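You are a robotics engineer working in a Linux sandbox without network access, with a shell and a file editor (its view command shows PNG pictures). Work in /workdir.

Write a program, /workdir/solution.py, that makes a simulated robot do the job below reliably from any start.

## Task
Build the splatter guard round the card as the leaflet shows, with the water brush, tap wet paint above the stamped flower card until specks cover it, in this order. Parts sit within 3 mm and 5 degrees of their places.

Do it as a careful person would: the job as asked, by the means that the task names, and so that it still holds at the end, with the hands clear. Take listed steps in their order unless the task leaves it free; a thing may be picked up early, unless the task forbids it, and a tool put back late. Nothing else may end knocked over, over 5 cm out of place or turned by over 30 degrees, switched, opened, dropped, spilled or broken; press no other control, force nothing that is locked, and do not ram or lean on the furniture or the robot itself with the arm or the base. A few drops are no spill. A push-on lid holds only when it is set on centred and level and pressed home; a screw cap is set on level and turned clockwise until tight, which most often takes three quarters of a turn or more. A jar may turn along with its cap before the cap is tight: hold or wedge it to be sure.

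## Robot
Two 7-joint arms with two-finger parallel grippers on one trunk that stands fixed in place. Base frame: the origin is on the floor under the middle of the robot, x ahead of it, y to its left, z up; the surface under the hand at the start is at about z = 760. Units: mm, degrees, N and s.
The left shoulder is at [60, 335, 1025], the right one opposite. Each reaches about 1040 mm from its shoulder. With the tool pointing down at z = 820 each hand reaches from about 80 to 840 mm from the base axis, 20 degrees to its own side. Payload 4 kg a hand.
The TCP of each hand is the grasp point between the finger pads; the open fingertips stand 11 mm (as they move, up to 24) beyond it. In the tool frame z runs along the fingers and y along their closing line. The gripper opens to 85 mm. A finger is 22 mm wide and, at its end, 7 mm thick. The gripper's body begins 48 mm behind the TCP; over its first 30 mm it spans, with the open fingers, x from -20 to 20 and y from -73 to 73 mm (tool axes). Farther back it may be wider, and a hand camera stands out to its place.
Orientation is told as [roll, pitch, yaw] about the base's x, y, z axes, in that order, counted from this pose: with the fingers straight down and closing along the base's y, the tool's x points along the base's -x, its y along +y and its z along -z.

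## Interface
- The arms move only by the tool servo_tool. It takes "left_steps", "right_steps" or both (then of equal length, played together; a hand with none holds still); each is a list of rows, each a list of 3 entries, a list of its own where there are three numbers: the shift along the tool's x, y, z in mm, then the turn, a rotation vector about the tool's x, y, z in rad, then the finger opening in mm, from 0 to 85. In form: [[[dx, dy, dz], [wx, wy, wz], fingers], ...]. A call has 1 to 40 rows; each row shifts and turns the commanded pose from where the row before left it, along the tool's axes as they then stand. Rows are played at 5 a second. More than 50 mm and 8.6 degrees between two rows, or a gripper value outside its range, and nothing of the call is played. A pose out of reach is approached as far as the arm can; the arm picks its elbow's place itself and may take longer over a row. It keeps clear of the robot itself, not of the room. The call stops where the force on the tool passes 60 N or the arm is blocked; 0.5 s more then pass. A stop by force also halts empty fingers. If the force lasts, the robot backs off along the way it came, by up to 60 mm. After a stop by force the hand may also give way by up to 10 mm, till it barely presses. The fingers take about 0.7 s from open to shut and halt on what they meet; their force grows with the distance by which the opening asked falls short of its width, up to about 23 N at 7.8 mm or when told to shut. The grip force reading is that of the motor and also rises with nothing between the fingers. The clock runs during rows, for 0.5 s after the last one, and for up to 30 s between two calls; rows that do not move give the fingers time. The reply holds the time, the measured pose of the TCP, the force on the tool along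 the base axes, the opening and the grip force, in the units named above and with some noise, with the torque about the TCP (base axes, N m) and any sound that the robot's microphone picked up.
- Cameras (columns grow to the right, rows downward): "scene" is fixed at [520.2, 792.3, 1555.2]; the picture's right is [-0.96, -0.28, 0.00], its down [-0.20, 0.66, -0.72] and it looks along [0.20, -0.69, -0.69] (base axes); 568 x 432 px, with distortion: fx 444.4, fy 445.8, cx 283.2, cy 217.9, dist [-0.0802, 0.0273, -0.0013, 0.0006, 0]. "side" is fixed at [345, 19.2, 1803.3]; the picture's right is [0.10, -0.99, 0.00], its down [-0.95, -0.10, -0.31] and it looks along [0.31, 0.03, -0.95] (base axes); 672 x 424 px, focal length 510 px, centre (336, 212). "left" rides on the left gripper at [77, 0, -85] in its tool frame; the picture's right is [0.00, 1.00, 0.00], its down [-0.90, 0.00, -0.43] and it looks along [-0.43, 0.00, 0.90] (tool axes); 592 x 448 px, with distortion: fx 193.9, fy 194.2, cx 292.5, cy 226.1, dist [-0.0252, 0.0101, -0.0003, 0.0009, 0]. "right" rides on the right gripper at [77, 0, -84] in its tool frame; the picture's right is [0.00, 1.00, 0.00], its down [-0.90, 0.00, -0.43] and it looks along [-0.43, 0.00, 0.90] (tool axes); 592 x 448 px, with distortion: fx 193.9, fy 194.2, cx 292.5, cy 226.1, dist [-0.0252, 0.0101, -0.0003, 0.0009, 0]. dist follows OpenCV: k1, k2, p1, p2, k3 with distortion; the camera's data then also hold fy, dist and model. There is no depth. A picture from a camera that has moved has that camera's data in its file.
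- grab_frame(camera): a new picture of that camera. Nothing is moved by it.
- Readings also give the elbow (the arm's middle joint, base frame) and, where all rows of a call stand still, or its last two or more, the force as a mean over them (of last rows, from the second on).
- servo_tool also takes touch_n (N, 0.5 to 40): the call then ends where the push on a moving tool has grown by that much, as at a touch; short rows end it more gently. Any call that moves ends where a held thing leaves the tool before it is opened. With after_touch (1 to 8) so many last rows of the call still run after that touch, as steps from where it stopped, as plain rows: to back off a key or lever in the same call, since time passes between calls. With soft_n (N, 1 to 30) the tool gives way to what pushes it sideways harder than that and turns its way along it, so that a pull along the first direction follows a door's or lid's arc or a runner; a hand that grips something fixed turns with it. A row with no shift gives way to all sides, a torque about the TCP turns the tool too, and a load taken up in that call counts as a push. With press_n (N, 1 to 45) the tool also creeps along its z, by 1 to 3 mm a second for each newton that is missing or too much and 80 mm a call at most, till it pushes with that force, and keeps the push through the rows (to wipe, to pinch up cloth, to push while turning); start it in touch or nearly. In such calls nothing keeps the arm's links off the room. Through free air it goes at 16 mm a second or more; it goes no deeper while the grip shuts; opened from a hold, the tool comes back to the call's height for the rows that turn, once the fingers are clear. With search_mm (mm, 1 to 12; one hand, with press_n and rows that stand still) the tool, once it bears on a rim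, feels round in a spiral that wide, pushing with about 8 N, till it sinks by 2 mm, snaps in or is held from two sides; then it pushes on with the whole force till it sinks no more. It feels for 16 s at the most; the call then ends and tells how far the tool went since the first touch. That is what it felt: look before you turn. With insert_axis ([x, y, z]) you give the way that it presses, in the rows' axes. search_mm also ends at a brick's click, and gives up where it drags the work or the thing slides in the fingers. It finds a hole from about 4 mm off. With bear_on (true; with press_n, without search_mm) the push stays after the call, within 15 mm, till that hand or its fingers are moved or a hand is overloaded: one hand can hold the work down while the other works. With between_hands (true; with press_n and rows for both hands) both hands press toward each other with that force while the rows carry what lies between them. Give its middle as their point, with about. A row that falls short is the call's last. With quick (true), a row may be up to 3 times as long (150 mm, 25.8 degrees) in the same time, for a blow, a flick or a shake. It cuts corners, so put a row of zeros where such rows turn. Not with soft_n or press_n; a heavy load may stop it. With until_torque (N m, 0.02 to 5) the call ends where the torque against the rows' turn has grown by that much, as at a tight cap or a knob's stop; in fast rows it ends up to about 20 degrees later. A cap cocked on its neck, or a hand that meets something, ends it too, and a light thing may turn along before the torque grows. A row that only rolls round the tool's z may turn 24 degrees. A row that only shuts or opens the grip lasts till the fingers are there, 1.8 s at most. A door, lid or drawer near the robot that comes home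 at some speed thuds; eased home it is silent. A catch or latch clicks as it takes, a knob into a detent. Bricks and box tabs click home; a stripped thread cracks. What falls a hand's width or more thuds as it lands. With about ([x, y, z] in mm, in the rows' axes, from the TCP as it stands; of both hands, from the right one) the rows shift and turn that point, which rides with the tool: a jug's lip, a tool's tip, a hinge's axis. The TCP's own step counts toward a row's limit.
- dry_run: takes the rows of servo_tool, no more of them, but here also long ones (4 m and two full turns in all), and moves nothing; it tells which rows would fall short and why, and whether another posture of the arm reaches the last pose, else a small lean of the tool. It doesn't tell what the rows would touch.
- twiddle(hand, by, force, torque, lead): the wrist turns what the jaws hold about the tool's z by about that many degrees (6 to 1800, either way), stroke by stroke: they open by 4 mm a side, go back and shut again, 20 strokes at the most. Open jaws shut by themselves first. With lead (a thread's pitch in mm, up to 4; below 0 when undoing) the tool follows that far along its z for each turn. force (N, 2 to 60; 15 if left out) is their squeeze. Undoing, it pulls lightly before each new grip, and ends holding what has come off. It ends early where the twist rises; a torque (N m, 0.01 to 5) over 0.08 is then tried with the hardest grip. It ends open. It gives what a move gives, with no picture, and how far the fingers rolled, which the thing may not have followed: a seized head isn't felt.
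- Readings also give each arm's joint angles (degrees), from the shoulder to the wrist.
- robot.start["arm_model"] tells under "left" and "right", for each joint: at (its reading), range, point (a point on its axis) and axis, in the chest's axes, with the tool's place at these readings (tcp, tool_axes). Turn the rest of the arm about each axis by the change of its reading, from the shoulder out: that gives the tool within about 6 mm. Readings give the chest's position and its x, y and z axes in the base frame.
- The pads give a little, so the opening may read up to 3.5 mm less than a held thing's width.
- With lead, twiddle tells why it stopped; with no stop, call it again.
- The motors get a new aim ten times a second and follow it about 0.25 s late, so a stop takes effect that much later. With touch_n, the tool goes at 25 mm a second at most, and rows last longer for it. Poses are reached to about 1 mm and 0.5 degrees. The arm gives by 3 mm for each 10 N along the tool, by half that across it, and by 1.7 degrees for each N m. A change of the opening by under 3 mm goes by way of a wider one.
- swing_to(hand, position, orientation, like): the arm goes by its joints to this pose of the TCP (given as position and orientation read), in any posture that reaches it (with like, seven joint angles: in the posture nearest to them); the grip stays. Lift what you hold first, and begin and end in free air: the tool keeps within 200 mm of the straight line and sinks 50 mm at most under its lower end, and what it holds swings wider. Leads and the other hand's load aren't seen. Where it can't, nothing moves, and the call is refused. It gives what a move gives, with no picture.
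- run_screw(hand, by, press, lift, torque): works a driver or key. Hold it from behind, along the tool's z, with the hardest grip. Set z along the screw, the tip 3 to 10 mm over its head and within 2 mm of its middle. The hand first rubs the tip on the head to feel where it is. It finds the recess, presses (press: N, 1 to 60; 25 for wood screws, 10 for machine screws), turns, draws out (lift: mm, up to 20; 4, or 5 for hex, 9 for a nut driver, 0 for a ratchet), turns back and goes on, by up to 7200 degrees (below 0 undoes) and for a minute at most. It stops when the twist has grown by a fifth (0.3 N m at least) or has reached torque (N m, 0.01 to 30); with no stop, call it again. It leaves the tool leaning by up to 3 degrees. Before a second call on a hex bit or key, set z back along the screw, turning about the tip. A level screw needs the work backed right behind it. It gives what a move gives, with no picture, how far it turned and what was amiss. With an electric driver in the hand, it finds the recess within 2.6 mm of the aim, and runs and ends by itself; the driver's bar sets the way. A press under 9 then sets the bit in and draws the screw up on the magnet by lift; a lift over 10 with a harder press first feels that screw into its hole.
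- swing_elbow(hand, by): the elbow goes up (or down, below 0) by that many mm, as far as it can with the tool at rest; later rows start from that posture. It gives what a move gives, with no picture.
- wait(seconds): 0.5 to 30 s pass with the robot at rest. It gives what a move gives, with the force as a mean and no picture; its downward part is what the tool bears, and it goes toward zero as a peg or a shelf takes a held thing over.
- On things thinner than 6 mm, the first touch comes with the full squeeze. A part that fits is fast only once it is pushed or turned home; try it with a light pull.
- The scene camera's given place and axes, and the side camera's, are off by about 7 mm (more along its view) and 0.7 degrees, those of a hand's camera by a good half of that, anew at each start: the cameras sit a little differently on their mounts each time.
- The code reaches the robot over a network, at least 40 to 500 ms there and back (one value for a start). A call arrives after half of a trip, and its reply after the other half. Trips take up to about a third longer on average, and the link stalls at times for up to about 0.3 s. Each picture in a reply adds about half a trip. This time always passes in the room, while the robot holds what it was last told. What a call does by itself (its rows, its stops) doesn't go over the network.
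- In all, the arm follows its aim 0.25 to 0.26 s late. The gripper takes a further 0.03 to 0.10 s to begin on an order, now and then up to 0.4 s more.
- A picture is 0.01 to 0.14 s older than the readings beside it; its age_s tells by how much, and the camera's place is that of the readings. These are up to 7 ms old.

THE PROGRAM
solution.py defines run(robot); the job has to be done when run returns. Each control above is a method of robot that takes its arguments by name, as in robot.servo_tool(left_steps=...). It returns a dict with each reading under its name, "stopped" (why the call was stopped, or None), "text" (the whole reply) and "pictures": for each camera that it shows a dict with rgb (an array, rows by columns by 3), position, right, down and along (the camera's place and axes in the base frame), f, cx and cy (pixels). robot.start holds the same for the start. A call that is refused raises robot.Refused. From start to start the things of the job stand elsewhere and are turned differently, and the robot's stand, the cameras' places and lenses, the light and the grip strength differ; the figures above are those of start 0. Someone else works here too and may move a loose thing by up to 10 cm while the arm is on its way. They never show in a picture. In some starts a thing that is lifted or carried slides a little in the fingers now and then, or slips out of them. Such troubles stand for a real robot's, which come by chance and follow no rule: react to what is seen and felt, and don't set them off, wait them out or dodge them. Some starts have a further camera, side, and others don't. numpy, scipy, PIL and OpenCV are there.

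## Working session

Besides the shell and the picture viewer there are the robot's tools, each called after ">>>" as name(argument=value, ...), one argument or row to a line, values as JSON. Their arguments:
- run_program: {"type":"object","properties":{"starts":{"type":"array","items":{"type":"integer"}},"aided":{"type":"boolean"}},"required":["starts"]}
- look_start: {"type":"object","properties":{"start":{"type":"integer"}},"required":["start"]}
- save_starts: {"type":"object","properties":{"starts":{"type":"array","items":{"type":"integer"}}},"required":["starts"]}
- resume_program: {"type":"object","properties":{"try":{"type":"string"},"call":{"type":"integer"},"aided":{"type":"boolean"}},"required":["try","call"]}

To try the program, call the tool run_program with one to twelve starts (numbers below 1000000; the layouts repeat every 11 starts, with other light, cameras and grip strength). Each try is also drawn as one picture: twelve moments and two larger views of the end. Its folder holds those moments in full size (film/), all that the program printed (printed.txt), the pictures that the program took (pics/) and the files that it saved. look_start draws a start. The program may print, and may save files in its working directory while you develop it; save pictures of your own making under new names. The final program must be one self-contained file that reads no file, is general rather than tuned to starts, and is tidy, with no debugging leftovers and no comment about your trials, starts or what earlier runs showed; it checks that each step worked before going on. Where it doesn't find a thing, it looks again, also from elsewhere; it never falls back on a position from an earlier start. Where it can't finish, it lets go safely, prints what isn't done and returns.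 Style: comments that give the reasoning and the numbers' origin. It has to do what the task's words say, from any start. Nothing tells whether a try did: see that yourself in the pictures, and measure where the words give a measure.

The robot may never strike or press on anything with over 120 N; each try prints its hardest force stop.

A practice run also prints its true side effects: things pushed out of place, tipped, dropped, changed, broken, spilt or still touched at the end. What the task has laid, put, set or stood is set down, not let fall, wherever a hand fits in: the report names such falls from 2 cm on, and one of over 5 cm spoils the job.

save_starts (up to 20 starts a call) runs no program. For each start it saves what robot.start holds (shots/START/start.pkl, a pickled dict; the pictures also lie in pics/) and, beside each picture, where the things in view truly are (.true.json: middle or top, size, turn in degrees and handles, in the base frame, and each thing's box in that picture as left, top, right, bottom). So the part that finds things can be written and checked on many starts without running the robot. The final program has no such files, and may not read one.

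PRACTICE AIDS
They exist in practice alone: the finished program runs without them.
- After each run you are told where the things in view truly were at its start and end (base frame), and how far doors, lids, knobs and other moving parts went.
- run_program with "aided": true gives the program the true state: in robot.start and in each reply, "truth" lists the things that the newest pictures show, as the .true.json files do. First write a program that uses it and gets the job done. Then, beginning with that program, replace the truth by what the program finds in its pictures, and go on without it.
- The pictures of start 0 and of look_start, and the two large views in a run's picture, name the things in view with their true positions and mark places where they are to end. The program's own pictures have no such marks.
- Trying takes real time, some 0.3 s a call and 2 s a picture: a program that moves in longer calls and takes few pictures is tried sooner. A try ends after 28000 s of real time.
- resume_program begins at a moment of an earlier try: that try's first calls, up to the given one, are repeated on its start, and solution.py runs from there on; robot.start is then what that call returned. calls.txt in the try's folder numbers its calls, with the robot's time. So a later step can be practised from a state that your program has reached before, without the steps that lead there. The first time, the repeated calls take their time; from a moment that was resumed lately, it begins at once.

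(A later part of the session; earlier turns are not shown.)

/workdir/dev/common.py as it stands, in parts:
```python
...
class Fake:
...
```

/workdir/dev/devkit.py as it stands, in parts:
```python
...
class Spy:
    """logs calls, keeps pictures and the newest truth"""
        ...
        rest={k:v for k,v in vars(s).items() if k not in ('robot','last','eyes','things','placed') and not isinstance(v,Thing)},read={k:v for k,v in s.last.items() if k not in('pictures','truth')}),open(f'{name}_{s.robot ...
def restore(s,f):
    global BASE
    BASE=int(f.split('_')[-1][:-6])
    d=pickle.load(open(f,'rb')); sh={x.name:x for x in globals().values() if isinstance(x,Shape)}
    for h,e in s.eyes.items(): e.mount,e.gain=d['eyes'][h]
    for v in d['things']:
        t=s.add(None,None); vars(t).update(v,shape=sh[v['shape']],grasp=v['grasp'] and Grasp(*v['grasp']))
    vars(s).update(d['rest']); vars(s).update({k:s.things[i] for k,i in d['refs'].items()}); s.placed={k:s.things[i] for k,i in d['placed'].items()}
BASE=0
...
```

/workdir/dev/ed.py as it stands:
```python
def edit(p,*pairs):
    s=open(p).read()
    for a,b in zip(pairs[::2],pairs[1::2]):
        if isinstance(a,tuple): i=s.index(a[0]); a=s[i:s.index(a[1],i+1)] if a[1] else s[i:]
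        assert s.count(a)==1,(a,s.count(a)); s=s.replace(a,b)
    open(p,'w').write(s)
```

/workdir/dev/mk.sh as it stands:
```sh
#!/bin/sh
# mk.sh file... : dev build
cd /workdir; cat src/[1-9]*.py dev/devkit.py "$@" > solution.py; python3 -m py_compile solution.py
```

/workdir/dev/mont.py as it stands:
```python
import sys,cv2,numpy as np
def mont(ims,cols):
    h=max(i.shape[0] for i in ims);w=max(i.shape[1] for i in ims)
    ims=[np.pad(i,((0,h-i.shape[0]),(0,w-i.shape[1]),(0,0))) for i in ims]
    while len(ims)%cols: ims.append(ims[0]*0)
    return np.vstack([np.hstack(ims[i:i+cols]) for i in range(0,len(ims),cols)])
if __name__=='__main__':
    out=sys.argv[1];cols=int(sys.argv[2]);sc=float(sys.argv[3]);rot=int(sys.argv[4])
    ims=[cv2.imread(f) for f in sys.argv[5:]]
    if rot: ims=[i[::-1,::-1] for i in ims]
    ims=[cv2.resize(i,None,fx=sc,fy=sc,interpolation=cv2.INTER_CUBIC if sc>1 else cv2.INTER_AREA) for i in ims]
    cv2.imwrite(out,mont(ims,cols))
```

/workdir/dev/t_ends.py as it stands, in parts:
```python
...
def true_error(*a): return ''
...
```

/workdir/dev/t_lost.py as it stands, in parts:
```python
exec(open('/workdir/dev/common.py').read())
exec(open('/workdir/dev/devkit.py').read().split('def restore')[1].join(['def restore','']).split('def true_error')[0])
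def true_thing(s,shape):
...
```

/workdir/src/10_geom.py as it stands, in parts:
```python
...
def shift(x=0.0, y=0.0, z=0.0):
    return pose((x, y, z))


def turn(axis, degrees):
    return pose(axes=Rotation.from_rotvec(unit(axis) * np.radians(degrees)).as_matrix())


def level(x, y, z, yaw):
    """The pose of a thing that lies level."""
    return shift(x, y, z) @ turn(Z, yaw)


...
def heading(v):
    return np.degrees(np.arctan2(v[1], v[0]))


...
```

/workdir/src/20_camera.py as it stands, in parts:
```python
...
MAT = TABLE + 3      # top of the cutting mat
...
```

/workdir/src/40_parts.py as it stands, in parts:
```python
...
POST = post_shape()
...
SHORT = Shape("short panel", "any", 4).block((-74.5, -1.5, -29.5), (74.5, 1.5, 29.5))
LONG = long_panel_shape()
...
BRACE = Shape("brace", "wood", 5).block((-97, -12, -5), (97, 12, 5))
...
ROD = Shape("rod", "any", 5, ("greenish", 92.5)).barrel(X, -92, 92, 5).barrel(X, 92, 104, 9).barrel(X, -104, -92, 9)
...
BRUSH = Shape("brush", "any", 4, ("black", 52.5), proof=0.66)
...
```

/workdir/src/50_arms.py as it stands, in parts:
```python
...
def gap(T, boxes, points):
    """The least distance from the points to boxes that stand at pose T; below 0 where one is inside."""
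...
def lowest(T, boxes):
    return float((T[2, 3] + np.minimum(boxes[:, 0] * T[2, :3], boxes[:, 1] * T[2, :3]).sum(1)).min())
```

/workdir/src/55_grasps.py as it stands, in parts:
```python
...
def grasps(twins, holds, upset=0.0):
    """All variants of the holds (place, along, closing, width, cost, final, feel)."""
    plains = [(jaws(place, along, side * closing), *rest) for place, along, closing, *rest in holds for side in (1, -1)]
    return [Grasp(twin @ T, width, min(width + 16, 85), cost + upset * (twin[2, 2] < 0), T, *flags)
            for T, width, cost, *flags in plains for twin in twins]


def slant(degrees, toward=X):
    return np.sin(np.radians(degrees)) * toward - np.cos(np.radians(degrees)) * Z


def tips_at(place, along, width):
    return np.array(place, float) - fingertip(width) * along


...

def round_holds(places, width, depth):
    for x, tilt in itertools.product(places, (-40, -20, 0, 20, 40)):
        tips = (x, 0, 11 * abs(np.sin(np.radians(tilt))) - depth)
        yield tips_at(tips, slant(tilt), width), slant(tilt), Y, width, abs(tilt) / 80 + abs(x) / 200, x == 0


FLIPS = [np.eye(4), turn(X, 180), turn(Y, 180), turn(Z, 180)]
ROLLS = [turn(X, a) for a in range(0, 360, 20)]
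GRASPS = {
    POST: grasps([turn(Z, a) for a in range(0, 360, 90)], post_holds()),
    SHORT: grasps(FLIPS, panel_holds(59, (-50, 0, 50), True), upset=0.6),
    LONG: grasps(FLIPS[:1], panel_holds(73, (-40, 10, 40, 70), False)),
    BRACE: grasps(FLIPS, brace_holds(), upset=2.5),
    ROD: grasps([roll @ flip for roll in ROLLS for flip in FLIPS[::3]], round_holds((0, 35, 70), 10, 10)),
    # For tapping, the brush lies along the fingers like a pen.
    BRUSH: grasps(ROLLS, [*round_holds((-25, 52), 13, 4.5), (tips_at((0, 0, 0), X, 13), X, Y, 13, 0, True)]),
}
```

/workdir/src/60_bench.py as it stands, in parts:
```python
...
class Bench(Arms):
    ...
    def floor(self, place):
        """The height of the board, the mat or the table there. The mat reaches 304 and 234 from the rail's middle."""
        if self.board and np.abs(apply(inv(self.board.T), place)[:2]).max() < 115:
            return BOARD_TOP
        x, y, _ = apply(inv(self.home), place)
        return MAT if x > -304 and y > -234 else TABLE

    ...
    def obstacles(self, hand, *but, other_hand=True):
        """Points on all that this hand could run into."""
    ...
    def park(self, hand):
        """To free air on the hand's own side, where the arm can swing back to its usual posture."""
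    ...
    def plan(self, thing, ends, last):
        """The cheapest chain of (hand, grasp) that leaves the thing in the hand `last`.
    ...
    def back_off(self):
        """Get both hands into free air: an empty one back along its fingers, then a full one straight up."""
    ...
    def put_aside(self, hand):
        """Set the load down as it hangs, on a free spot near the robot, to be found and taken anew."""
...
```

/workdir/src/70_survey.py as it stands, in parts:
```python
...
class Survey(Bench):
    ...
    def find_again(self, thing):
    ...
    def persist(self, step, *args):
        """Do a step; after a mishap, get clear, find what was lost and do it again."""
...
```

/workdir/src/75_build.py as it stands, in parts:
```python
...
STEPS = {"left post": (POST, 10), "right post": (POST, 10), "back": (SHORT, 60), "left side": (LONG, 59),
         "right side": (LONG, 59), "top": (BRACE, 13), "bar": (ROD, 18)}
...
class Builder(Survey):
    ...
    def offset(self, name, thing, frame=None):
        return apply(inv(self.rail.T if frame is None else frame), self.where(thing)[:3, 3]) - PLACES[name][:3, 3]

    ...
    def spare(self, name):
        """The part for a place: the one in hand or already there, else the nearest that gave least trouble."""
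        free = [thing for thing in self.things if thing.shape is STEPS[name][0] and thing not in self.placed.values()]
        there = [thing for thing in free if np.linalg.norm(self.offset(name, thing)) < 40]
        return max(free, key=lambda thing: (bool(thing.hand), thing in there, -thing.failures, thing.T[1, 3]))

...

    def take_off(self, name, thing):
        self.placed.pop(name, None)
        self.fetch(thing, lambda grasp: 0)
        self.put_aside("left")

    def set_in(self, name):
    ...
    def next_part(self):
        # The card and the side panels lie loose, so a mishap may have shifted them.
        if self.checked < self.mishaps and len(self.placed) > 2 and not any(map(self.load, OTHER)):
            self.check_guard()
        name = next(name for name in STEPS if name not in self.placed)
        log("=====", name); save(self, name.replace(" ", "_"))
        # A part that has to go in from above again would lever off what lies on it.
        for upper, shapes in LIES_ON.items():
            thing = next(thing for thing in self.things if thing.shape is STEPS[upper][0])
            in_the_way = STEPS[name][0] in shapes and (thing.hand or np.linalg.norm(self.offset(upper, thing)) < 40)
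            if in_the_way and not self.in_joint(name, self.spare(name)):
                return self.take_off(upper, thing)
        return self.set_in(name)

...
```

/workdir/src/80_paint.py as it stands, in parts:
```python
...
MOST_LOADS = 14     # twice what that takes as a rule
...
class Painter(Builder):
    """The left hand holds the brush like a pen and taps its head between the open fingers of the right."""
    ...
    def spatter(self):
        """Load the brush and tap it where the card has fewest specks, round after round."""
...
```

View /workdir/runs/087_start254/film.png

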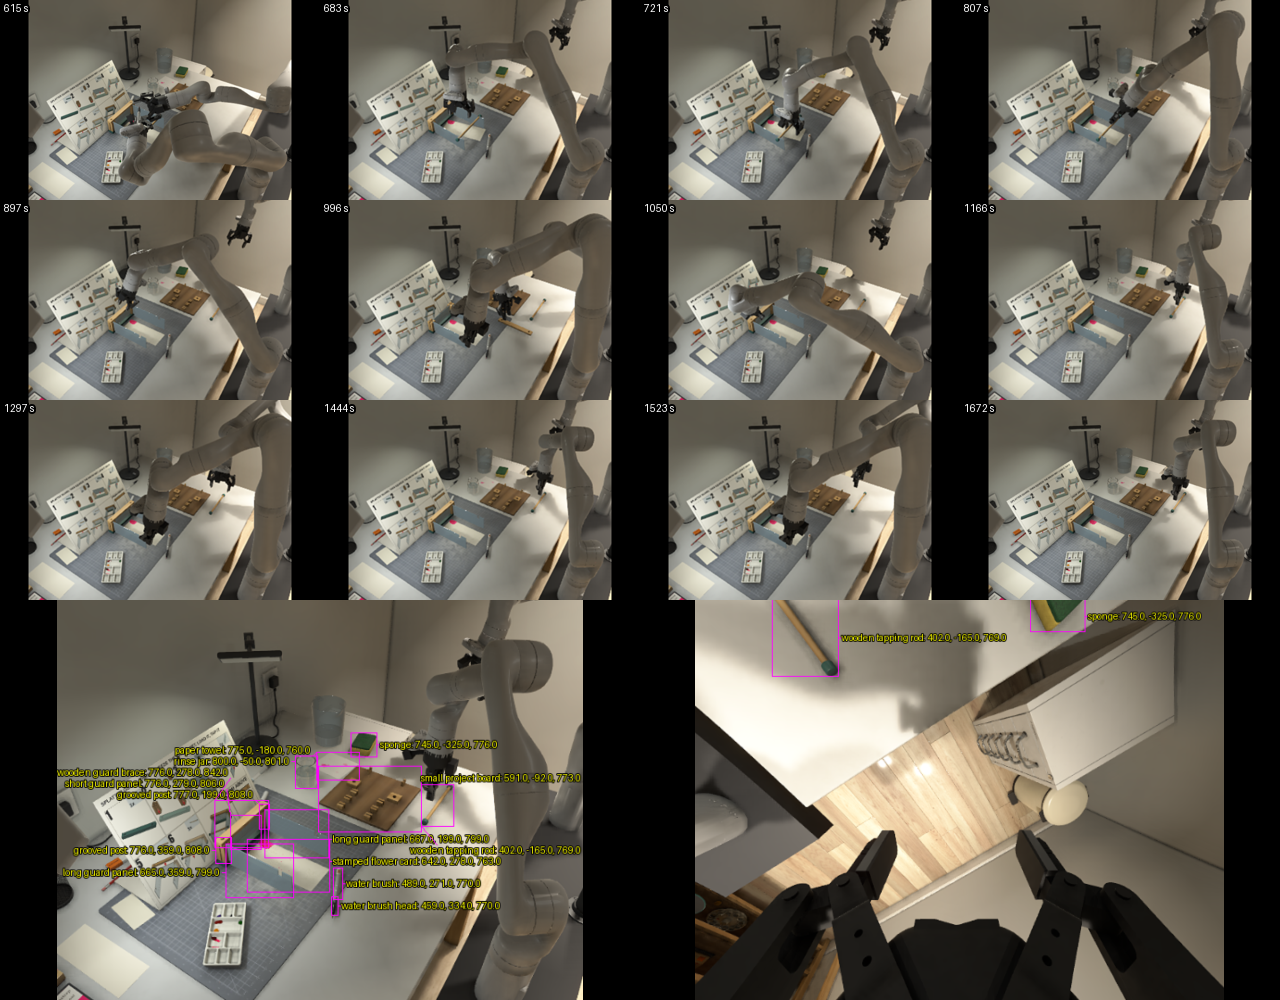

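```bash
cd /workdir; cat dev/common.py; cat dev/t_rod.py | head -40; ls dev; sed -n '/def tumbles/,$p' src/45_rests*; sed -n '/def pick_cost/,/def offer/p' src/60_bench*; nproc
```

```text
import pickle,time,sys,glob,os
sys.path.insert(0,'/workdir/dev')
from mont import mont
for _f in sorted(glob.glob('/workdir/src/[1-8]*.py')): exec(compile(open(_f).read(),_f,'exec'))
np.set_printoptions(precision=2,suppress=True,linewidth=170)
def readpose(r,h): return pose(r[h+'_position'],Rotation.from_euler('xyz',r[h+'_orientation'],degrees=True).as_matrix()@np.diag([-1,1,-1.]))
def oldpic(f,eye):
    r=pickle.load(open(f,'rb'));h=list(r['pictures'])[0]
    if 'read' in r: return Picture(r['pictures'][h],eye,r['read'][h+'_gripper_width'],[(readpose(r['read'],k),hand_boxes(max(0,r['read'][k+'_gripper_width']),4)[:(-5 if k==h else 99)]) for k in SHOULDER],readpose(r['read'],h)@CAMERA)
    p=Picture(r['pictures'][h],eye,85);p.hands=[(p.stated@inv(CAMERA),finger_boxes(85))];return p
def draw(p,items,size=360,others=(),pad=12,centre=None,half=None):
    q=np.vstack([p.project(apply(T,s.edges[:,:3])) for s,T in items])
    q=np.clip(q,0,[591,447]);c=(q.min(0)+q.max(0))/2;r=(q.max(0)-q.min(0)).max()/2+pad
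    if centre is not None: c=p.project(np.array(centre,float));r=half
    k=size/(2*r);M=np.array([[k,0,-(c[0]-r)*k],[0,k,-(c[1]-r)*k]])
    im=cv2.warpAffine(np.clip(p.balanced(),0,255).astype(np.uint8)[...,::-1].copy(),M,(size,size),flags=cv2.INTER_CUBIC)
    for s,T in items:
        e,o=edges_in_view(s,T,p,others)
        for a,kind in zip(p.project(apply(T,e[:,:3]))@M[:,:2].T+M[:,2],e[:,12]): cv2.circle(im,(int(a[0]*8),int(a[1]*8)),7,(0,0,255) if kind!=2 else (0,255,0),-1,cv2.LINE_AA,3)
    return im
def log(*a): print(*[np.round(x, 2) if isinstance(x, float) else x for x in a])
def brief(T): return f"{np.round(T[:3,3],1)} rpy{np.round(Rotation.from_matrix(T[:3,:3]).as_euler('xyz',degrees=True),1)}"
def state(f):
    d=pickle.load(open(f,'rb')); E={h:Eye() for h in OTHER}
    for h in E: E[h].mount,E[h].gain=d['eyes'][h]
    return d,E
def pic(run,n,E):
    f=glob.glob(f'/workdir/runs/{run}*/p{n:03d}.pkl')[0]; r=pickle.load(open(f,'rb')); p=oldpic(f,E[list(r['pictures'])[0]]); p.truth=r.get('truth'); p.read=r['read']; return p
def show(ims,cols,name='a'):
    f=f'/workdir/view/{name}.png'
    if os.path.exists(f): os.remove(f)
    cv2.imwrite(f,mont(ims,cols))
class Fake:
    def __init__(s,read): s.start=read; s.n=0
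def job(statefile,read,src='/workdir/dev/job_a.py'):
    exec(open(src).read(),globals()); j=Job(Fake(read)); j.restore(statefile); return j
def survey_data(n,run='052'):
    R=f'{run}_start{n}'; d,E=state(f'/workdir/runs/{R}/a.state'); P={h:[] for h in OTHER}; tr={}
    for f in sorted(glob.glob(f'/workdir/runs/{R}/p*.pkl'))[2:]:
        p=pic(R,int(os.path.basename(f)[1:-4]),E); P['left' if p.eye is E['left'] else 'right'].append(p)
        for t in p.truth: tr[t['name'],tuple(np.round(np.array(t['centre'])/8))]=t
    return d,P,list(tr.values())
def eyes_of(R):
    f=f'/workdir/runs/{R}/eyes.state'
    if not os.path.exists(f):
        E={h:Eye() for h in OTHER}; P={h:[] for h in OTHER}; rail=None
        fs=sorted(glob.glob(f'/workdir/runs/{R}/p*.pkl'))
        for g in fs[2:16]:
            p=pic(R,int(os.path.basename(g)[1:-4]),E); P['left' if p.eye is E['left'] else 'right'].insert(0,p)
            rail=([t['centre'] for t in p.truth if 'rail' in t['name']]+[rail])[0]
        for h,m in (('left',(-190,80,0)),('right',(-190,-130,0))): E[h].balance(P[h]); calibrate(P[h],np.add(rail,m))
        pickle.dump(dict(eyes={h:(e.mount,e.gain) for h,e in E.items()}),open(f,'wb'))
    return state(f)[1]
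exec(open('/workdir/dev/common.py').read())
import re
V=lambda l:np.array(re.search(r'\[(.*?)\]',l)[1].replace(',',' ').split(),float)
def looks(d):
    "all see_guard picture pairs: (step, nleft, nright, placed names, sits names)"
    o=[];pics=[];step='';placed=[]
    for l in open(d+'/log.txt'):
        m=re.match(r'#(\d+) pic',l)
        if m: pics.append(int(m[1]))
        if l.startswith('====='): step=l[6:].strip()
        if l.startswith('  right sees'): o.append(dict(step=step,pics=pics[-2:],placed=list(placed),sits=[]))
        if l.startswith('  sits'):
            n=l[7:l.index('[')].strip(); o[-1]['sits'].append(n)
            if n not in placed: placed.append(n)
    return o
def setup(d):
    st,E=state(glob.glob(d+'/bar_*.state')[0]); return st['rest']['home'],E
if __name__=='__main__':
  d='/workdir/runs/'+sys.argv[1]; home,E=setup(d); ims=[]
  true=shift(*(np.round((home[:2,3]-[776,179])/50)*50+[776,178.7]),777)
  for k in [k for k in looks(d) if 'bar' in k['sits']][:2]:
    P=[pic(sys.argv[1],n,E) for n in k['pics']]
    scr=[(true@PLACES[n],STEPS[n][0].cores) for n in STEPS if n!='bar']
    for Q in ([P[0]],[P[1]],P):
        print([ (round(T[1,3],1),round(s,2)) for x in (-6,-3,0,3) for T,s in [fit(ROD,true@PLACES['bar']@shift(x),Q,(2,2,1,1,1,2),(3,1.5,1),scr)]])
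    T=level(595,226,822.5,91) if len(sys.argv)<3 else level(*map(float,sys.argv[2:6]))
    for p in P:
        for e in (98,-98): ims.append(draw(p,[(ROD,T)],340,scr,centre=apply(T,e*X),half=18))
  show(ims,4)
base0.py
br.py
cam0.py
card.py
cards.py
collect.py
common.py
devkit.py
ed.py
final.py
job_a.py
l.sh
lab.py
last_cards.py
lib1.py
lint.py
m.sh
main_a.py
main_b.py
main_c.py
main_d.py
main_f.py
main_g.py
main_h.py
main_r.py
main_s.py
main_u.py
main_x.py
mk.sh
mont.py
mot1.py
pics.py
t1.py
t_abs.py
t_aim.py
t_b2.py
t_br.py
t_brush.py
t_c2.py
t_cal.py
t_cal2.py
t_cal3.py
t_card.py
t_card2.py
t_col.py
t_creep.py
t_dim.py
t_dim2.py
t_dry.py
t_ends.py
t_find.py
t_gerr.py
t_knob.py
t_len.py
t_len2.py
t_lost.py
t_noz.py
t_noz2.py
t_p2.py
t_pal.py
t_pen.py
t_plan.py
t_rail.py
t_replay.py
t_rod.py
t_sits.py
t_sits2.py
t_spot.py
t_spot2.py
t_spray.py
t_yaw.py
t_z.py
taps.py
track.py
truths.py
tuft.py
v.py
vp.py
def tumbles(shape):
    """Further ways in which a fallen thing may lie: level on a block or on panels, or leaning on something."""
    lying = RESTS[shape][shape is POST][0]
    any_way = range(-72, 91, 18)
    rolls = {LONG: any_way, SHORT: any_way, BRACE: (-45, 0, 45, 90), POST: (-30, 0, 30)}.get(shape, [0])
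    pitches = {POST: (0, 15, 35), BRUSH: range(-45, 46, 9)}.get(shape, (0, 7, 14, 21, 29, 38))
    turned = [turn(Y, pitch) @ turn(X, roll) @ lying for pitch, roll in itertools.product(pitches, rolls)]
    return [shift(z=up) @ lying for up in (12, 20, 50, 75)] + [shift(z=-lowest(T, shape.boxes)) @ T for T in turned]
    def pick_cost(self, hand, thing, grasp, points):
        """Where other things stand close, the fingers go in less wide open."""
        best = np.inf, grasp
        for play, extra in ((7, 0.8), (11, 0.3), (16, 0)):
            grasp = grasp._replace(opening=min(grasp.width + play, 85))
            cost = self.fitness(hand, thing.T @ grasp.T, grasp, points, 60) + grasp.cost + extra
            if cost >= best[0]:
                break
            best = cost, grasp
        return best

    def meeting(self, thing, taker, grasp, held, clearance=6, height=880):
        """Things change hands low and near where they were picked up, but never over the guard."""
        spot = 500, np.clip(self.where(thing)[1, 3] - 20, -150, self.home[1, 3] - 170), height
        return meeting(spot, clearance, **{taker: grasp, OTHER[taker]: held})

    def offer(self, thing, taker, grasp):
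2
```

```bash
cd /workdir; python3 - <<'E'
exec(open('dev/ed.py').read())
import glob
p=glob.glob('src/55_*')[0]
edit(p,
'''def round_holds(places, width, depth):
    for x, tilt in itertools.product(places, (-40, -20, 0, 20, 40)):
        tips = (x, 0, 11 * abs(np.sin(np.radians(tilt))) - depth)
        yield tips_at(tips, slant(tilt), width), slant(tilt), Y, width, abs(tilt) / 80 + abs(x) / 200, x == 0
''','''def round_holds(places, width, depth, extra=0):
    """The fingertips reach that far past the axis; 5 is all that there is room for on the table."""
    for x, tilt in itertools.product(places, (-40, -20, 0, 20, 40)):
        tips = (x, 0, 11 * abs(np.sin(np.radians(tilt))) - depth)
        yield tips_at(tips, slant(tilt), width), slant(tilt), Y, width, abs(tilt) / 80 + abs(x) / 200 + extra, x == 0
''',
'''    ROD: grasps([roll @ flip for roll in ROLLS for flip in FLIPS[::3]], round_holds((0, 35, 70), 10, 10)),
''','''    ROD: grasps([roll @ flip for roll in ROLLS for flip in FLIPS[::3]],
                [*round_holds((0, 35, 70), 10, 10), *round_holds((0, 60), 10, 5, 1)]),
''')
E
cat > dev/t_lie.py <<'E'
exec(open('/workdir/dev/common.py').read())
src=open('/workdir/dev/devkit.py').read(); exec(src[src.index('def restore'):src.index('BASE=0')])
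class Done(Exception): pass
def save(*a): pass
res=[]
def log(*a):
    if a[0]=='plan': res.append(f'{a[2]:4.1f}')
def load(f):
    j=Painter(Fake(pickle.load(open(f,'rb'))['read'])); restore(j,f); return j
R=sys.argv[1]
for name in sys.argv[2:]:
    j=load(sorted(glob.glob(f'/workdir/runs/{R}/{name}_[0-9]*.state'))[0] if name!='brush' else glob.glob(f'/workdir/runs/{R}/put_*.state')[0]); name=name.replace('_',' ')
    def fetch(thing,ends,last='left',lift=True): j.plan(thing,ends,last); raise Done
    j.fetch=fetch; j.drag_clear=lambda t:None
    t=j.brush if name=='brush' else j.spare(name); t.hand=None; j.spare=lambda n:t; j.checked=j.mishaps
    lies={POST:[np.eye(4),turn(Y,90)],LONG:[turn(X,90),turn(X,-90)],SHORT:[turn(X,90)],BRACE:[np.eye(4),turn(X,90)]}.get(t.shape,[np.eye(4)])
    for k,L in enumerate(lies):
      for spot in [(330,100),(400,-100),(420,350),j.home[:2,3]+(-130,0),j.home[:2,3]+(-200,130)]:
        res.clear(); t0=time.time()
        for yaw in (0,50,90,135,200,290)[:6 if t.shape in(LONG,BRUSH,POST) else 4]:
            T=level(*spot,0,yaw)@L; T[2,3]=j.floor(T[:3,3])-lowest(T,t.shape.boxes); t.T=T
            if gap(T,t.shape.boxes,j.obstacles('left',t,other_hand=False))<0: res.append('   -'); continue
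            try: j.spatter() if name=='brush' else j.set_in(name)
            except Done: pass
            except Trouble: res.append('FAIL')
        print(name,k,np.round(spot),*res,f'{(time.time()-t0)/len(res):.1f}s',flush=True)
E
(timeout 400 python3 dev/t_lie.py 083_start243 bar top left_post > /tmp/a.txt 2>&1 &  timeout 400 python3 dev/t_lie.py 083_start243 brush back right_side > /tmp/b.txt 2>&1; wait); cat /tmp/a.txt /tmp/b.txt
```

```text
bar 0 [330 100]  1.2  1.2  1.2  1.2 0.7s
bar 0 [ 400 -100]    -  1.2  1.2    - 0.4s
bar 0 [420 350]  1.2  1.2  1.2  1.2 0.5s
bar 0 [646. 279.]  1.2    -    -  1.2 0.3s
bar 0 [576. 409.]  3.0    -    -    - 0.1s
top 0 [330 100]  3.1  3.1  3.1  3.1 2.6s
top 0 [ 400 -100]    -  3.3  3.2    - 1.4s
top 0 [420 350]  3.8  3.1  3.1  4.1 3.4s
top 0 [646. 279.]  3.7    -    -  4.1 3.0s
top 0 [576. 409.]  4.2    -    -    - 2.4s
top 1 [330 100]  2.5  2.7  2.7  2.7 2.1s
top 1 [ 400 -100]    -  3.0  2.9  2.6 1.9s
top 1 [420 350]  3.4  2.9  3.0  4.4 3.4s
top 1 [646. 279.]  3.4  4.5    -  4.3 5.3s
top 1 [576. 409.]  5.4    -    -    - 2.5s
left post 0 [330 100]  0.5  0.1  0.5  0.1  0.3  0.3 2.1s
left post 0 [ 400 -100]  0.0  0.0  0.0  0.0  0.0  0.0 2.5s
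left post 0 [420 350]  0.1  0.4  0.1  0.5  0.1  0.1 1.6s
left post 0 [646. 279.]  0.0  0.0  0.0  0.0  0.0  0.0 1.5s
left post 0 [576. 409.]  0.0  0.0  0.0  0.0  0.0  0.0 1.4s
left post 1 [330 100]  0.7  0.7  3.2  3.1  1.4  0.8 0.7s
left post 1 [ 400 -100]  1.1  2.1  1.2  1.5  0.6  2.0 0.8s
/workdir/dev/t_lie.py:13: UserWarning: Gimbal lock detected. Setting third angle to zero since it is not possible to uniquely determine all angles.
  def fetch(thing,ends,last='left',lift=True): j.plan(thing,ends,last); raise Done
left post 1 [420 350]  0.8  0.7  0.7  5.8  3.3  0.6 1.0s
left post 1 [646. 279.]  4.1  1.6  0.9  1.2  0.9  1.2 0.6s
left post 1 [576. 409.]  1.6  1.1  0.8  0.9  1.5  0.7 0.5s
brush 0 [330 100]  2.5  2.7  2.7  2.7  2.4  2.4 0.5s
/workdir/dev/t_lie.py:13: UserWarning: Gimbal lock detected. Setting third angle to zero since it is not possible to uniquely determine all angles.
  def fetch(thing,ends,last='left',lift=True): j.plan(thing,ends,last); raise Done
brush 0 [ 400 -100]    -  2.4  2.4  2.4  2.4  2.4 0.4s
brush 0 [420 350]  4.3  3.3  3.3  4.0  2.7  2.9 1.1s
brush 0 [646. 279.]  5.2 FAIL    -  4.2  4.2    - 2.8s
brush 0 [576. 409.]  4.3    -    -  4.5  3.6    - 1.6s
back 0 [330 100]  4.9  5.0  5.1  5.1 8.8s
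back 0 [ 400 -100]  4.8  4.9  4.9  4.9 8.4s
back 0 [420 350]  4.9  4.9  5.0  5.1 7.5s
back 0 [646. 279.]  4.8  4.8  5.1  5.1 7.2s
back 0 [576. 409.]  4.8  4.8  4.9  5.1 7.2s
right side 0 [330 100]  4.0  4.3  4.3  4.2  3.8  3.8 1.7s
right side 0 [ 400 -100]    -    -  4.2    -    -  3.5 0.4s
right side 0 [420 350]  5.4  5.1  5.5  4.9  5.5  5.4 2.2s
right side 0 [646. 279.]  5.9    -    -  4.9  4.9    - 1.9s
right side 0 [576. 409.]  5.9  5.3  4.9    -  5.2    - 2.3s
right side 1 [330 100]  3.1  3.1  3.1  3.1  3.4  3.4 0.4s
right side 1 [ 400 -100]    -    -  3.1    -    -  3.4 0.1s
right side 1 [420 350]  5.0  4.2  4.4  5.2  4.8  5.0 1.8s
right side 1 [646. 279.]  5.4    -    -  5.2  5.2    - 1.7s
right side 1 [576. 409.]  5.4  5.1  5.1    -  6.0    - 2.2s
```

```bash
cd /workdir; cat > dev/t_lie2.py <<'E'
import sys; var=sys.argv[2]; sys.argv=sys.argv[:2]
exec(open('/workdir/dev/t_lie.py').read())
import warnings; warnings.simplefilter('ignore')
if var=='more':
    GRASPS[BRUSH]=GRASPS[BRUSH]+grasps(ROLLS,round_holds((-42,0,30,66),13,4.5,1))
j=load(glob.glob(f'/workdir/runs/{R}/put_*.state')[0])
def fetch(thing,ends,last='left',lift=True): j.plan(thing,ends,last); raise Done
j.fetch=fetch; j.drag_clear=lambda t:None; t=j.brush; t.hand=None; j.checked=j.mishaps
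rng=np.random.default_rng(0); n=0; P=j.obstacles('left',t,other_hand=False); t0=time.time()
while n<30:
    T=level(*(j.home[:2,3]+rng.uniform((-240,-120),(-20,120))),MAT+6.5,rng.uniform(0,360))@shift(-25); t.T=T
    if gap(T,t.shape.boxes,P)<0: continue
    n+=1
    try: j.spatter()
    except Done: pass
    except Trouble: res.append('FAIL'); print((T[:2,3]-j.home[:2,3]).round(),round(heading(T[:3,0])))
print(var,*res,time.time()-t0)
E
(timeout 300 python3 dev/t_lie2.py 083_start243 old > /tmp/a.txt 2>&1 &  timeout 300 python3 dev/t_lie2.py 083_start243 more > /tmp/b.txt 2>&1; wait); cat /tmp/a.txt /tmp/b.txt
```

```text
[-130.  -27.] -1
[-72. -17.] 112
[-118.  109.] 180
[-171.   30.] -2
[-144.   -3.] -25
[-204.  -39.] 155
[-150.  -96.] -7
[-137.   30.] -14
[-223.   25.] -92
[-145.   26.] -76
[-26.  26.] -89
[-201.  -17.] 154
[-165.    3.] 44
old  4.3  5.2 FAIL FAIL  4.2  4.3 FAIL FAIL FAIL  4.3  4.3  2.9  4.3 FAIL FAIL FAIL FAIL  4.3  4.3  5.2 FAIL  4.2  4.3 FAIL FAIL FAIL  4.3  2.6  4.3  4.3 97.61338019371033
[-130.  -27.] -1
[-118.  109.] 180
[-150.  -96.] -7
[-137.   30.] -14
[-223.   25.] -92
[-145.   26.] -76
[-26.  26.] -89
[-165.    3.] 44
more  1.9  4.0 FAIL  2.6  1.9  2.1 FAIL  6.0  7.3  2.0  2.6  2.9  1.9  2.6 FAIL FAIL FAIL  2.3  3.0  2.0 FAIL  2.5  1.9 FAIL  2.5 FAIL  1.9  2.6  2.1  3.8 30.918317556381226
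```

```bash
cd /workdir; grep -l "^drag brush" runs/*/log.txt; for d in 072_start111 072_start136 077_start217 077_start222 080_start229 083_start241; do echo == $d; grep -A200 "MISHAP the brush left" runs/$d/log.txt | grep "MISHAP\|found\|^plan\|^drag\|False" | head -8 | cut -c1-220; done; grep -n "def hand_boxes" -B12 -A22 src/*.py
```

```text
== 072_start111
MISHAP the brush left the left hand
  found 0.87 [512.9 284.5 769.7] rpy[ -2.   -0.4 -49.9] ('TRUE', [([513.0, 284.0, 770.0], 40.0, 90), ([558.0, 231.0, 770.0], 40.0, 90), ([578.0, 207.0, 770.0], None, None), ([951.0, -60.0, 767.0], 2.0, 90), ([948.0, 9.0,
plan brush 4.42 [('[-33.2   0.   21.7] rpy[180. -20.   0.]', 29), ('[ 52.  -16.8   9.7] rpy[120.   0. 180.]', 29), ('[-23.9   0.    0. ] rpy[180. -90.   0.]', 29)]
== 072_start136
MISHAP the brush left the left hand
  found 0.37 [621.  490.2 781.2] rpy[  0.5  -0.2 -61.4] ('TRUE', [([459.0, 106.0, 767.0], 21.0, 90), ([485.0, 41.0, 767.0], 21.0, 90), ([496.0, 12.0, 767.0], None, None), ([1002.0, -142.0, 767.0], None, None)])
  found 0.35 [646.6 444.5 788.2] rpy[  0.   -1.2 135. ] ('TRUE', [([459.0, 106.0, 767.0], 21.0, 90), ([485.0, 41.0, 767.0], 21.0, 90), ([496.0, 12.0, 767.0], None, None), ([1002.0, -142.0, 767.0], None, None)])
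  found 0.64 [459.5 108.  769.7] rpy[  0.4   1.9 -69.2] ('TRUE', [([459.0, 106.0, 767.0], 21.0, 90), ([485.0, 41.0, 767.0], 21.0, 90), ([496.0, 12.0, 767.0], None, None), ([1002.0, -142.0, 767.0], None, None)])
  found 0.41 [619.2 490.3 777.6] rpy[ -0.   -4.6 -57.5] ('TRUE', [([459.0, 106.0, 767.0], 21.0, 90), ([485.0, 41.0, 767.0], 21.0, 90), ([496.0, 12.0, 767.0], None, None), ([1002.0, -142.0, 767.0], None, None)])
  found 0.62 [459.2 107.4 767.9] rpy[  1.5   0.7 -69. ] ('TRUE', [([459.0, 106.0, 767.0], 21.0, 90), ([485.0, 41.0, 767.0], 21.0, 90), ([496.0, 12.0, 767.0], None, None), ([1002.0, -142.0, 767.0], None, None)])
plan brush 2.15 [('[52.   0.  19.4] rpy[180.   0. 180.]', 29), ('[-23.9   0.    0. ] rpy[90. 30. 90.]', 29)]
== 077_start217
MISHAP the brush left the left hand
  found 0.76 [486.7 266.6 768.5] rpy[ -5.6   0.4 -69.6] ('TRUE', [])
plan brush 4.53 [('[-33.2   0.   21.7] rpy[180. -20.   0.]', 29), ('[ 52.  -16.8   9.7] rpy[120.   0. 180.]', 29), ('[-23.9   0.    0. ] rpy[180. -90.   0.]', 29)]
===== load 1 False
===== load 2 False
== 077_start222
MISHAP the brush left the left hand
  found 0.42 [648.2 404.6 780.3] rpy[  0.6  11.2 132.8] ('TRUE', [])
  found 0.76 [390.9 286.9 766.3] rpy[  3.2  -0.4 -11. ] ('TRUE', [])
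plan brush 2.87 [('[43.8  0.  21.7] rpy[180.  20. 180.]', 29), ('[-23.9   0.    0. ] rpy[ 90. -50.  90.]', 29)]
===== load 2 False
===== load 3 False
== 080_start229
MISHAP the brush left the left hand
  found 0.88 [521.1 275.2 769.7] rpy[  1.4   0.2 -44.4] ('TRUE', [])
plan brush 4.17 [('[-25.    0.   19.4] rpy[180.   0.   0.]', 29), ('[ 52.  -16.8   9.7] rpy[-120.    0.    0.]', 29), ('[-23.9   0.    0. ] rpy[-90. -50. -90.]', 29)]
plan brush 2.22 [('[-23.6   0.   -2.4] rpy[  0. -90. 180.]', 29), ('[52.  -6.6 18.3] rpy[160.   0. 180.]', 29)]
== 083_start241
MISHAP the brush left the right hand
  found 0.92 [598.9  67.1 769.2] rpy[   3.4    0.5 -177.7] ('TRUE', [])
plan brush 1.66 [('[52.   0.  19.4] rpy[180.   0. 180.]', 29)]
src/20_camera.py-6-SHOULDER = {"left": np.array([60.0, 332.0, 1025.0]), "right": np.array([60.0, -332.0, 1025.0])}
src/20_camera.py-7-WRIST = 310.0        # from the TCP back to the wrist's middle (arm model)
src/20_camera.py-8-# A hand camera's place and axes in the tool frame, as the task gives them.
src/20_camera.py-9-CAMERA = pose((76.8, 0, -85), np.array([[0, 1, 0], [-0.902, 0, -0.4317], [-0.4317, 0, 0.902]]).T)
src/20_camera.py-10-
src/20_camera.py-11-
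src/20_camera.py-12-def fingertip(opening):
src/20_camera.py-13-    """How far the fingertips stand beyond the TCP: they swing on an arc from 11 to 24."""
src/20_camera.py-14-    return float(np.interp(opening, [0, 28, 45, 59, 72, 85], [24.3, 23.5, 21.8, 19.3, 15.8, 11.0]))
src/20_camera.py-15-
src/20_camera.py-16-
src/20_camera.py-17-@functools.lru_cache(maxsize=None)
src/20_camera.py:18:def hand_boxes(opening, slices=1):
src/20_camera.py-19-    """Boxes (low corner, high corner) in the tool frame that enclose the hand.
src/20_camera.py-20-
src/20_camera.py-21-    Pads and body follow the task's figures, the links and the rest the hand's
src/20_camera.py-22-    outline in the other hand's camera. More slices follow the links more closely.
src/20_camera.py-23-    """
src/20_camera.py-24-    g, t = opening / 2, fingertip(opening)
src/20_camera.py-25-    crank = np.radians(39 - 0.54 * opening)
src/20_camera.py-26-    knuckle = np.array([30.6 + 31.7 * np.cos(crank), -83.5 + 31.7 * np.sin(crank)])
src/20_camera.py-27-    side = [((-11, g, t - 38), (11, g + 7, t)), ((-8, g + 7, t - 40), (8, g + 12.5, t - 7))]
src/20_camera.py-28-    for a, b, half in (((g + 7.5, t - 44.5), (g + 25.5, t - 51), 13.5), ((g + 25.5, t - 51), knuckle, 13.5),
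src/20_camera.py-29-                       ((13.2, -77.5), (g + 7.5, t - 44.5), 19.5)):
src/20_camera.py-30-        joints = np.linspace(a, b, slices + 1)
src/20_camera.py-31-        for p, q in zip(joints, joints[1:]):
src/20_camera.py-32-            side.append(((-half, *(np.minimum(p, q) - 5.5)), (half, *(np.maximum(p, q) + 5.5))))
src/20_camera.py-33-    boxes = side + [((x0, -y1, z0), (x1, -y0, z1)) for (x0, y0, z0), (x1, y1, z1) in side]
src/20_camera.py-34-    return np.array(boxes + [((-20, -knuckle[0] - 5.5, -100), (20, knuckle[0] + 5.5, -63)),
src/20_camera.py-35-                             ((-38, -38, -240), (38, 38, -80)),
src/20_camera.py-36-                             ((-47, -47, -355), (47, 47, -240)),
src/20_camera.py-37-                             ((-56, -16, -125), (-35, 16, -78)),
src/20_camera.py-38-                             ((35, -48, -180), (86, 48, -128)),
src/20_camera.py-39-                             ((60, -16, -120), (100, 16, -79))], float)
src/20_camera.py-40-
```

```bash
cd /workdir; sed -i 's/if var==.more.:/if var!="old":/; s/round_holds((-42,0,30,66),13,4.5,1)/round_holds((-42,5,30,66),13,2.5 if var=="shallow" else 4.5,2.5)/; s/GRASPS\[BRUSH\]+grasps(ROLLS,/GRASPS[BRUSH]+grasps([turn(X,a) for a in range(0,360,10)] if var=="shallow" else ROLLS,/' dev/t_lie2.py; (timeout 300 python3 dev/t_lie2.py 083_start243 shallow > /tmp/a.txt 2>&1 &  timeout 300 python3 dev/t_lie2.py 083_start243 more > /tmp/b.txt 2>&1; wait); cat /tmp/a.txt /tmp/b.txt
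```

```text
(no output)
```

```bash
cd /workdir; cat > dev/t_lie2.py <<'E'
import sys; var=int(sys.argv[2]); sys.argv=sys.argv[:2]
exec(open('/workdir/dev/t_lie.py').read())
import warnings; warnings.simplefilter('ignore')
def log(*a):
    if a[0]=='plan': print(*a,flush=True)
GRASPS[BRUSH]=GRASPS[BRUSH]+grasps(ROLLS,round_holds((-42,10,66),13,4.5,2.5))
j=load(glob.glob(f'/workdir/runs/{R}/put_*.state')[0])
def fetch(thing,ends,last='left',lift=True): j.plan(thing,ends,last); raise Done
j.fetch=fetch; j.drag_clear=lambda t:None; t=j.brush; t.hand=None; j.checked=j.mishaps
for x,y,a in [(-72,-17,112),(-171,30,-2),(-144,-3,-25),(-204,-39,155),(-201,-17,154),(-223,25,-92),(-263,5,-50),(-200,0,-50)][var::2]:
    t.T=level(*(j.home[:2,3]+(x,y)),MAT+6.5,a); t0=time.time()
    try: j.spatter()
    except Done: pass
    except Trouble: print('FAIL')
    print(x,y,a,time.time()-t0,flush=True)
E
export OMP_NUM_THREADS=1; (timeout 70 python3 dev/t_lie2.py 083_start243 0 > /tmp/a.txt 2>&1 &  timeout 70 python3 dev/t_lie2.py 083_start243 1 > /tmp/b.txt 2>&1; wait); cat /tmp/a.txt /tmp/b.txt
```

```text
plan brush 8.114169256581008 [('[18.2  0.  21.7] rpy[180.  20.   0.]', 29), ('[ 52.  -16.8  -9.7] rpy[-60.   0.   0.]', 29), ('[-23.9   0.    0. ] rpy[-90.  30. -90.]', 29)]
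-72 -17 112 13.791549682617188
plan brush 7.5044163485356 [('[10.   0.  19.4] rpy[180.   0.   0.]', 29), ('[ 52.  -19.1   3.4] rpy[-100.    0.    0.]', 29), ('[-23.9   0.    0. ] rpy[-90. -10. -90.]', 29)]
-144 -3 -25 6.711731910705566
FAIL
-201 -17 154 12.306842803955078
plan brush 4.341648366052691 [('[-25.    0.   19.4] rpy[180.   0.   0.]', 29), ('[ 52.  -16.8   9.7] rpy[-120.    0.    0.]', 29), ('[-23.9   0.    0. ] rpy[-90. -30. -90.]', 29)]
-263 5 -50 13.163323163986206
plan brush 8.260422224868114 [('[-57.4   0.   20.9] rpy[180.  40. 180.]', 29), ('[ 52.   12.5 -14.9] rpy[-40.   0. 180.]', 29), ('[-23.9   0.    0. ] rpy[-90.  10. -90.]', 29)]
-171 30 -2 6.971614837646484
FAIL
-204 -39 155 13.580504179000854
FAIL
-223 25 -92 0.27173924446105957
FAIL
-200 0 -50 0.19442248344421387
```

```bash
cd /workdir; python3 - <<'E'
exec(open('dev/ed.py').read())
import glob
p=glob.glob('src/75_build*')[0]
edit(p,
'''    def take_off(self, name, thing):
        self.placed.pop(name, None)
        self.fetch(thing, lambda grasp: 0)
        self.put_aside("left")
''','''    def clear_away(self, thing):
        self.placed = {name: part for name, part in self.placed.items() if part is not thing}
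        self.fetch(thing, lambda grasp: 0)
        self.put_aside("left")
        self.find_again(thing)

    def drag_clear(self, thing):
        """What has fallen under the rod is lifted out with the rod off."""
        if "bar" not in self.placed or np.linalg.norm(self.offset("bar", thing)[:2]) > 90:
            return super().drag_clear(thing)
        self.clear_away(self.placed["bar"])
        return self.clear_away(thing)
''',
'return self.take_off(upper, thing)','return self.clear_away(thing)')
E
sed -i '/^GRASPS/d; s/^for x,y,a in .*/j.placed["bar"].lost=True\nfor x,y,a in [(-171,30,-2),(-144,-3,-25),(-204,-39,155),(-201,-17,154),(-223,25,-92),(-165,3,44),(-200,0,-50),(-145,26,-76),(-230,20,-55),(-180,30,-55)][var::2]:/' dev/t_lie2.py
export OMP_NUM_THREADS=1; (timeout 70 python3 dev/t_lie2.py 083_start243 0 > /tmp/a.txt 2>&1 &  timeout 70 python3 dev/t_lie2.py 083_start243 1 > /tmp/b.txt 2>&1; wait); cat /tmp/a.txt /tmp/b.txt | cut -c1-100
```

```text
FAIL
-171 30 -2 0.11786270141601562
FAIL
-204 -39 155 3.12544584274292
plan brush 3.7377901773533297 [('[60.2  0.  21.7] rpy[180. -20. 180.]', 29), ('[-23.9   0.    0. ] r
-223 25 -92 0.32225847244262695
plan brush 4.341648366052691 [('[-25.    0.   19.4] rpy[180.   0.   0.]', 29), ('[ 52.  -16.8   9.7]
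-200 0 -50 5.683459281921387
plan brush 5.273240162927691 [('[-16.8   0.   21.7] rpy[180.  20.   0.]', 29), ('[ 52.  -19.1   3.4]
-230 20 -55 6.341909170150757
plan brush 4.433681561548297 [('[-25.    0.   19.4] rpy[180.   0.   0.]', 29), ('[ 52.  -16.8   9.7]
-144 -3 -25 5.730798959732056
plan brush 4.6523600754283105 [('[-9.6  0.  20.9] rpy[180. -40. 180.]', 29), ('[52.  19.1 -3.4] rpy[
-201 -17 154 5.381921291351318
plan brush 3.4557196801164043 [('[36.6  0.  20.9] rpy[180. -40.   0.]', 29), ('[-23.9   0.    0. ] r
-165 3 44 0.29601550102233887
plan brush 4.763163846631452 [('[-16.8   0.   21.7] rpy[180. -20. 180.]', 29), ('[52.  19.1 -3.4] rp
-145 26 -76 5.579909324645996
plan brush 5.880735927924772 [('[-16.8   0.   21.7] rpy[180.  20.   0.]', 29), ('[ 52.  -19.1   3.4]
-180 30 -55 6.3516364097595215
```

```bash
cd /workdir; ls runs/087_start254/*.state | head -30 | xargs -n1 basename | tr '\n' ' '; cat > dev/main_r.py <<'E'
import traceback
def run(robot):
    global BASE
    j=Painter(Spy(robot))
    try:
        import glob
        restore(j,glob.glob('/workdir/runs/087_start254/left_side_*.state')[0]); BASE=312
        j.card.T=level(647,264.4,763.4,13.4)
        j.back_off(); j.park('left'); j.park('right')
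        j.placed['bar']=j.spare('bar'); j.brush.T=shift(20)@j.brush.T
        real=j.clear_away
        def clear_away(t):
            j.brush.T=level(489,271,769.5,115); j.clear_away=real; del j.clear_away; real(t)
        j.clear_away=clear_away
        j.drag_clear(j.brush)
        j.mishaps+=1; j.loads=MOST_LOADS
        j.persist(j.spatter)
        log('=========== RESULT 1',[(n,true_error(j,n)[:3]) for n in STEPS])
    except Exception: log(traceback.format_exc())
E
sh dev/mk.sh dev/main_r.py; python3 dev/lint.py | grep -v unused
```

```text
bar_382.state bar_510.state bar_529.state bar_549.state bar_569.state bar_589.state bar_609.state bar_630.state bar_650.state bar_670.state bar_690.state bar_711.state bar_731.state left_side_370.state lost_341.state lost_362.state lost_428.state lost_449.state lost_516.state lost_535.state lost_556.state lost_576.state lost_596.state lost_616.state lost_637.state lost_657.state lost_677.state lost_697.state lost_718.state right_side_414.state unknown self attrs {'HEADINGS'}
```

>>> resume_program(
  try="084_start254",
  call=312,
  aided=true,
)

```text
start 254: the program ran to its end; ended at 895 s after 127 calls; force stops 0; side effects: none; picture: runs/088_start254/film.png
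truly, at the start (base frame, mm): grooved post middle [741.0, -101.0, 774.0], turned -85.0 degrees; long guard panel middle [596.0, 8.0, 805.0], turned 0.0 degrees; grooved post middle [607.0, -244.0, 801.0], turned 145.0 degrees; long guard panel middle [595.0, -30.0, 805.0], turned 0.0 degrees; short guard panel middle [591.0, -68.0, 798.0], turned 0.0 degrees; wooden guard brace middle [591.0, -157.0, 774.0], turned 0.0 degrees; wooden tapping rod middle [591.0, -193.0, 786.0], turned -90.0 degrees; water brush middle [610.0, 116.0, 770.0], turned 90.0 degrees; stamped flower card middle [643.0, 279.0, 763.0], its own corners [[535.0, 322.0, 763.0], [536.0, 233.0, 763.0], [752.0, 235.0, 763.0], [751.0, 324.0, 763.0]], 100% lying open; water brush head middle [540.0, 116.0, 770.0], turned 90.0 degrees; cutting mat middle [701.0, 350.0, 761.0], turned -90.0 degrees; small project board middle [591.0, -92.0, 773.0], turned -90.0 degrees; green guard rail middle [776.0, 279.0, 770.0], turned -90.0 degrees; porcelain palette middle [620.0, 535.0, 771.0], turned -55.0 degrees; splatter guard leaflet middle [884.0, 360.0, 902.0], turned -90.0 degrees; brush cover middle [856.0, 94.0, 771.0], turned 20.0 degrees
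truly, at the end (base frame, mm): grooved post middle [776.0, 359.0, 808.0], turned -91.0 degrees; long guard panel middle [665.0, 358.0, 799.0], turned 0.0 degrees; grooved post middle [776.0, 199.0, 808.0], turned -180.0 degrees; long guard panel middle [665.0, 198.0, 799.0], turned 0.0 degrees; short guard panel middle [776.0, 278.0, 806.0], turned 90.0 degrees; wooden guard brace middle [776.0, 279.0, 842.0], turned 90.0 degrees; wooden tapping rod middle [596.0, 278.0, 823.0], turned -180.0 degrees; water brush middle [500.0, 108.0, 896.0], turned -71.0 degrees; stamped flower card middle [642.0, 278.0, 763.0], its own corners [[534.0, 322.0, 763.0], [534.0, 234.0, 763.0], [750.0, 235.0, 763.0], [750.0, 323.0, 763.0]], 100% lying open; water brush head middle [500.0, 86.0, 830.0], turned -71.0 degrees; water brush tuft middle [500.0, 76.0, 800.0], turned to -0.1 degrees (shut 0.0, open 65.0); small project board middle [591.0, -92.0, 773.0], turned -90.0 degrees; rinse jar middle [800.0, -50.0, 801.0], turned -90.0 degrees; cutting mat middle [701.0, 350.0, 761.0], turned -90.0 degrees; paper towel middle [775.0, -180.0, 760.0], its own corners [[721.0, -119.0, 760.0], [710.0, -228.0, 760.0], [829.0, -241.0, 760.0], [840.0, -132.0, 760.0]], 100% lying open; green guard rail middle [776.0, 279.0, 770.0], turned -90.0 degrees
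truly, parts that move: water brush tuft turns from 0 (shut) to 65 (open) degrees: 0.1 at the start, -0.2 to 0.1 on the way, -0.1 at the end
solution.py:1510: UserWarning: Gimbal lock detected. Setting third angle to zero since it is not possible to uniquely determine all angles.
  for hand, grasp in self.plan(thing, ends, last):
```

```bash
cd /workdir; grep -n "=====\|MISHAP\|^plan\|^drag\|  off \|^card\|search\|found\|Trouble\|Error\|pinch" runs/088_start254/log.txt | cut -c1-330 | head -70
```

```text
4:plan rod 0.0 [('[ 0.   4.8 13.2] rpy[-160.    0. -180.]', 26)]
30:search rod 0.91 [378.5 -98.5 769.2] rpy[-3.8 -0.  90. ]
31:  found 0.91 [378.5 -98.5 769.2] rpy[-3.8 -0.  90. ] ('TRUE', [([379.0, -99.0, 769.0], 180.0, 90)])
32:plan brush 0.26 [('[52.   0.  19.4] rpy[180.   0. 180.]', 29)]
41:  pinch left 11.52 2.4 13.6
43:  pinch left 10.9 7.9 13.6
45:  pinch left 11.38 6.7 13.6
47:  pinch left 11.62 2.8 13.6
49:  pinch left 11.08 4.8 13.6
66:search brush 0.77 [430.  148.9 765.4] rpy[-8.9 -0.9 90.3]
68:  found 0.77 [430.  148.9 765.4] rpy[-8.9 -0.9 90.3] ('TRUE', [([430.0, 150.0, 767.0], -180.0, 90), ([430.0, 251.0, 767.0], None, None), ([430.0, 220.0, 767.0], 180.0, 90)])
78:  off left post 0.36 True
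81:  off right post 0.28 True
84:  off back 0.23 True
87:  off right side 0.77 True
90:  off top 0.67 True
92:card [647.1 264.7 763.4] rpy[ 0.  -0.  13.4] [118.39  81.13   0.19]
93:drag card left [647.8 261.8 782. ] rpy[180.    0.  -76.6] [643.1 275.6 781.8] rpy[-180.    -0.   -89.9]
109:search card 0.92 [641.9 278.2 763.4] rpy[-0.  -0.   0.3]
110:  found 0.92 [641.9 278.2 763.4] rpy[-0.  -0.   0.3] ('TRUE', [([642.0, 278.0, 763.0], None, None)])
111:card [641.9 278.2 763.4] rpy[-0.  -0.   0.3] [109.31  45.28   0.22]
112:===== left side
114:plan long panel 0.08 [('[10.   0.  34.7] rpy[180.   0.   0.]', 19)]
143:  off left side 0.55 True
144:===== bar
146:plan rod 1.35 [('[ 0.  0. 19.] rpy[180.   0. 180.]', 26)]
187:  off bar 0.66 True
196:  off left post 0.55 True
199:  off right post 0.35 True
202:  off back 0.57 True
205:  off right side 1.05 True
208:  off top 0.68 True
211:  off left side 0.33 True
214:  off bar 0.68 True
216:card [642.  278.1 763.4] rpy[-0.  -0.   0.4] [109.36  45.04   0.26]
217:plan brush 3.01 [('[52.   0.  19.4] rpy[180.   0.   0.]', 29), ('[-23.9   0.    0. ] rpy[180. -90.   0.]', 29)]
226:  pinch right 11.08 8.2 13.2
237:  pinch left 11.08 5.3 13.0
240:=========== RESULT 1 [('left post', (array([ 0. ,  0. , -0.5]), -91.0, 0)), ('right post', (array([ 0. ,  0. , -0.5]), -180.0, 0)), ('back', (array([ 0. , -1. , -0.5]), 90.0, 0)), ('left side', (array([-0.7, -1. , -0.5]), 0.0, 0)), ('right side', (array([-0.7, -1. , -0.5]), 0.0, 0)), ('top', (array([0., 0., 0.]), 90.0, 0)), 
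```

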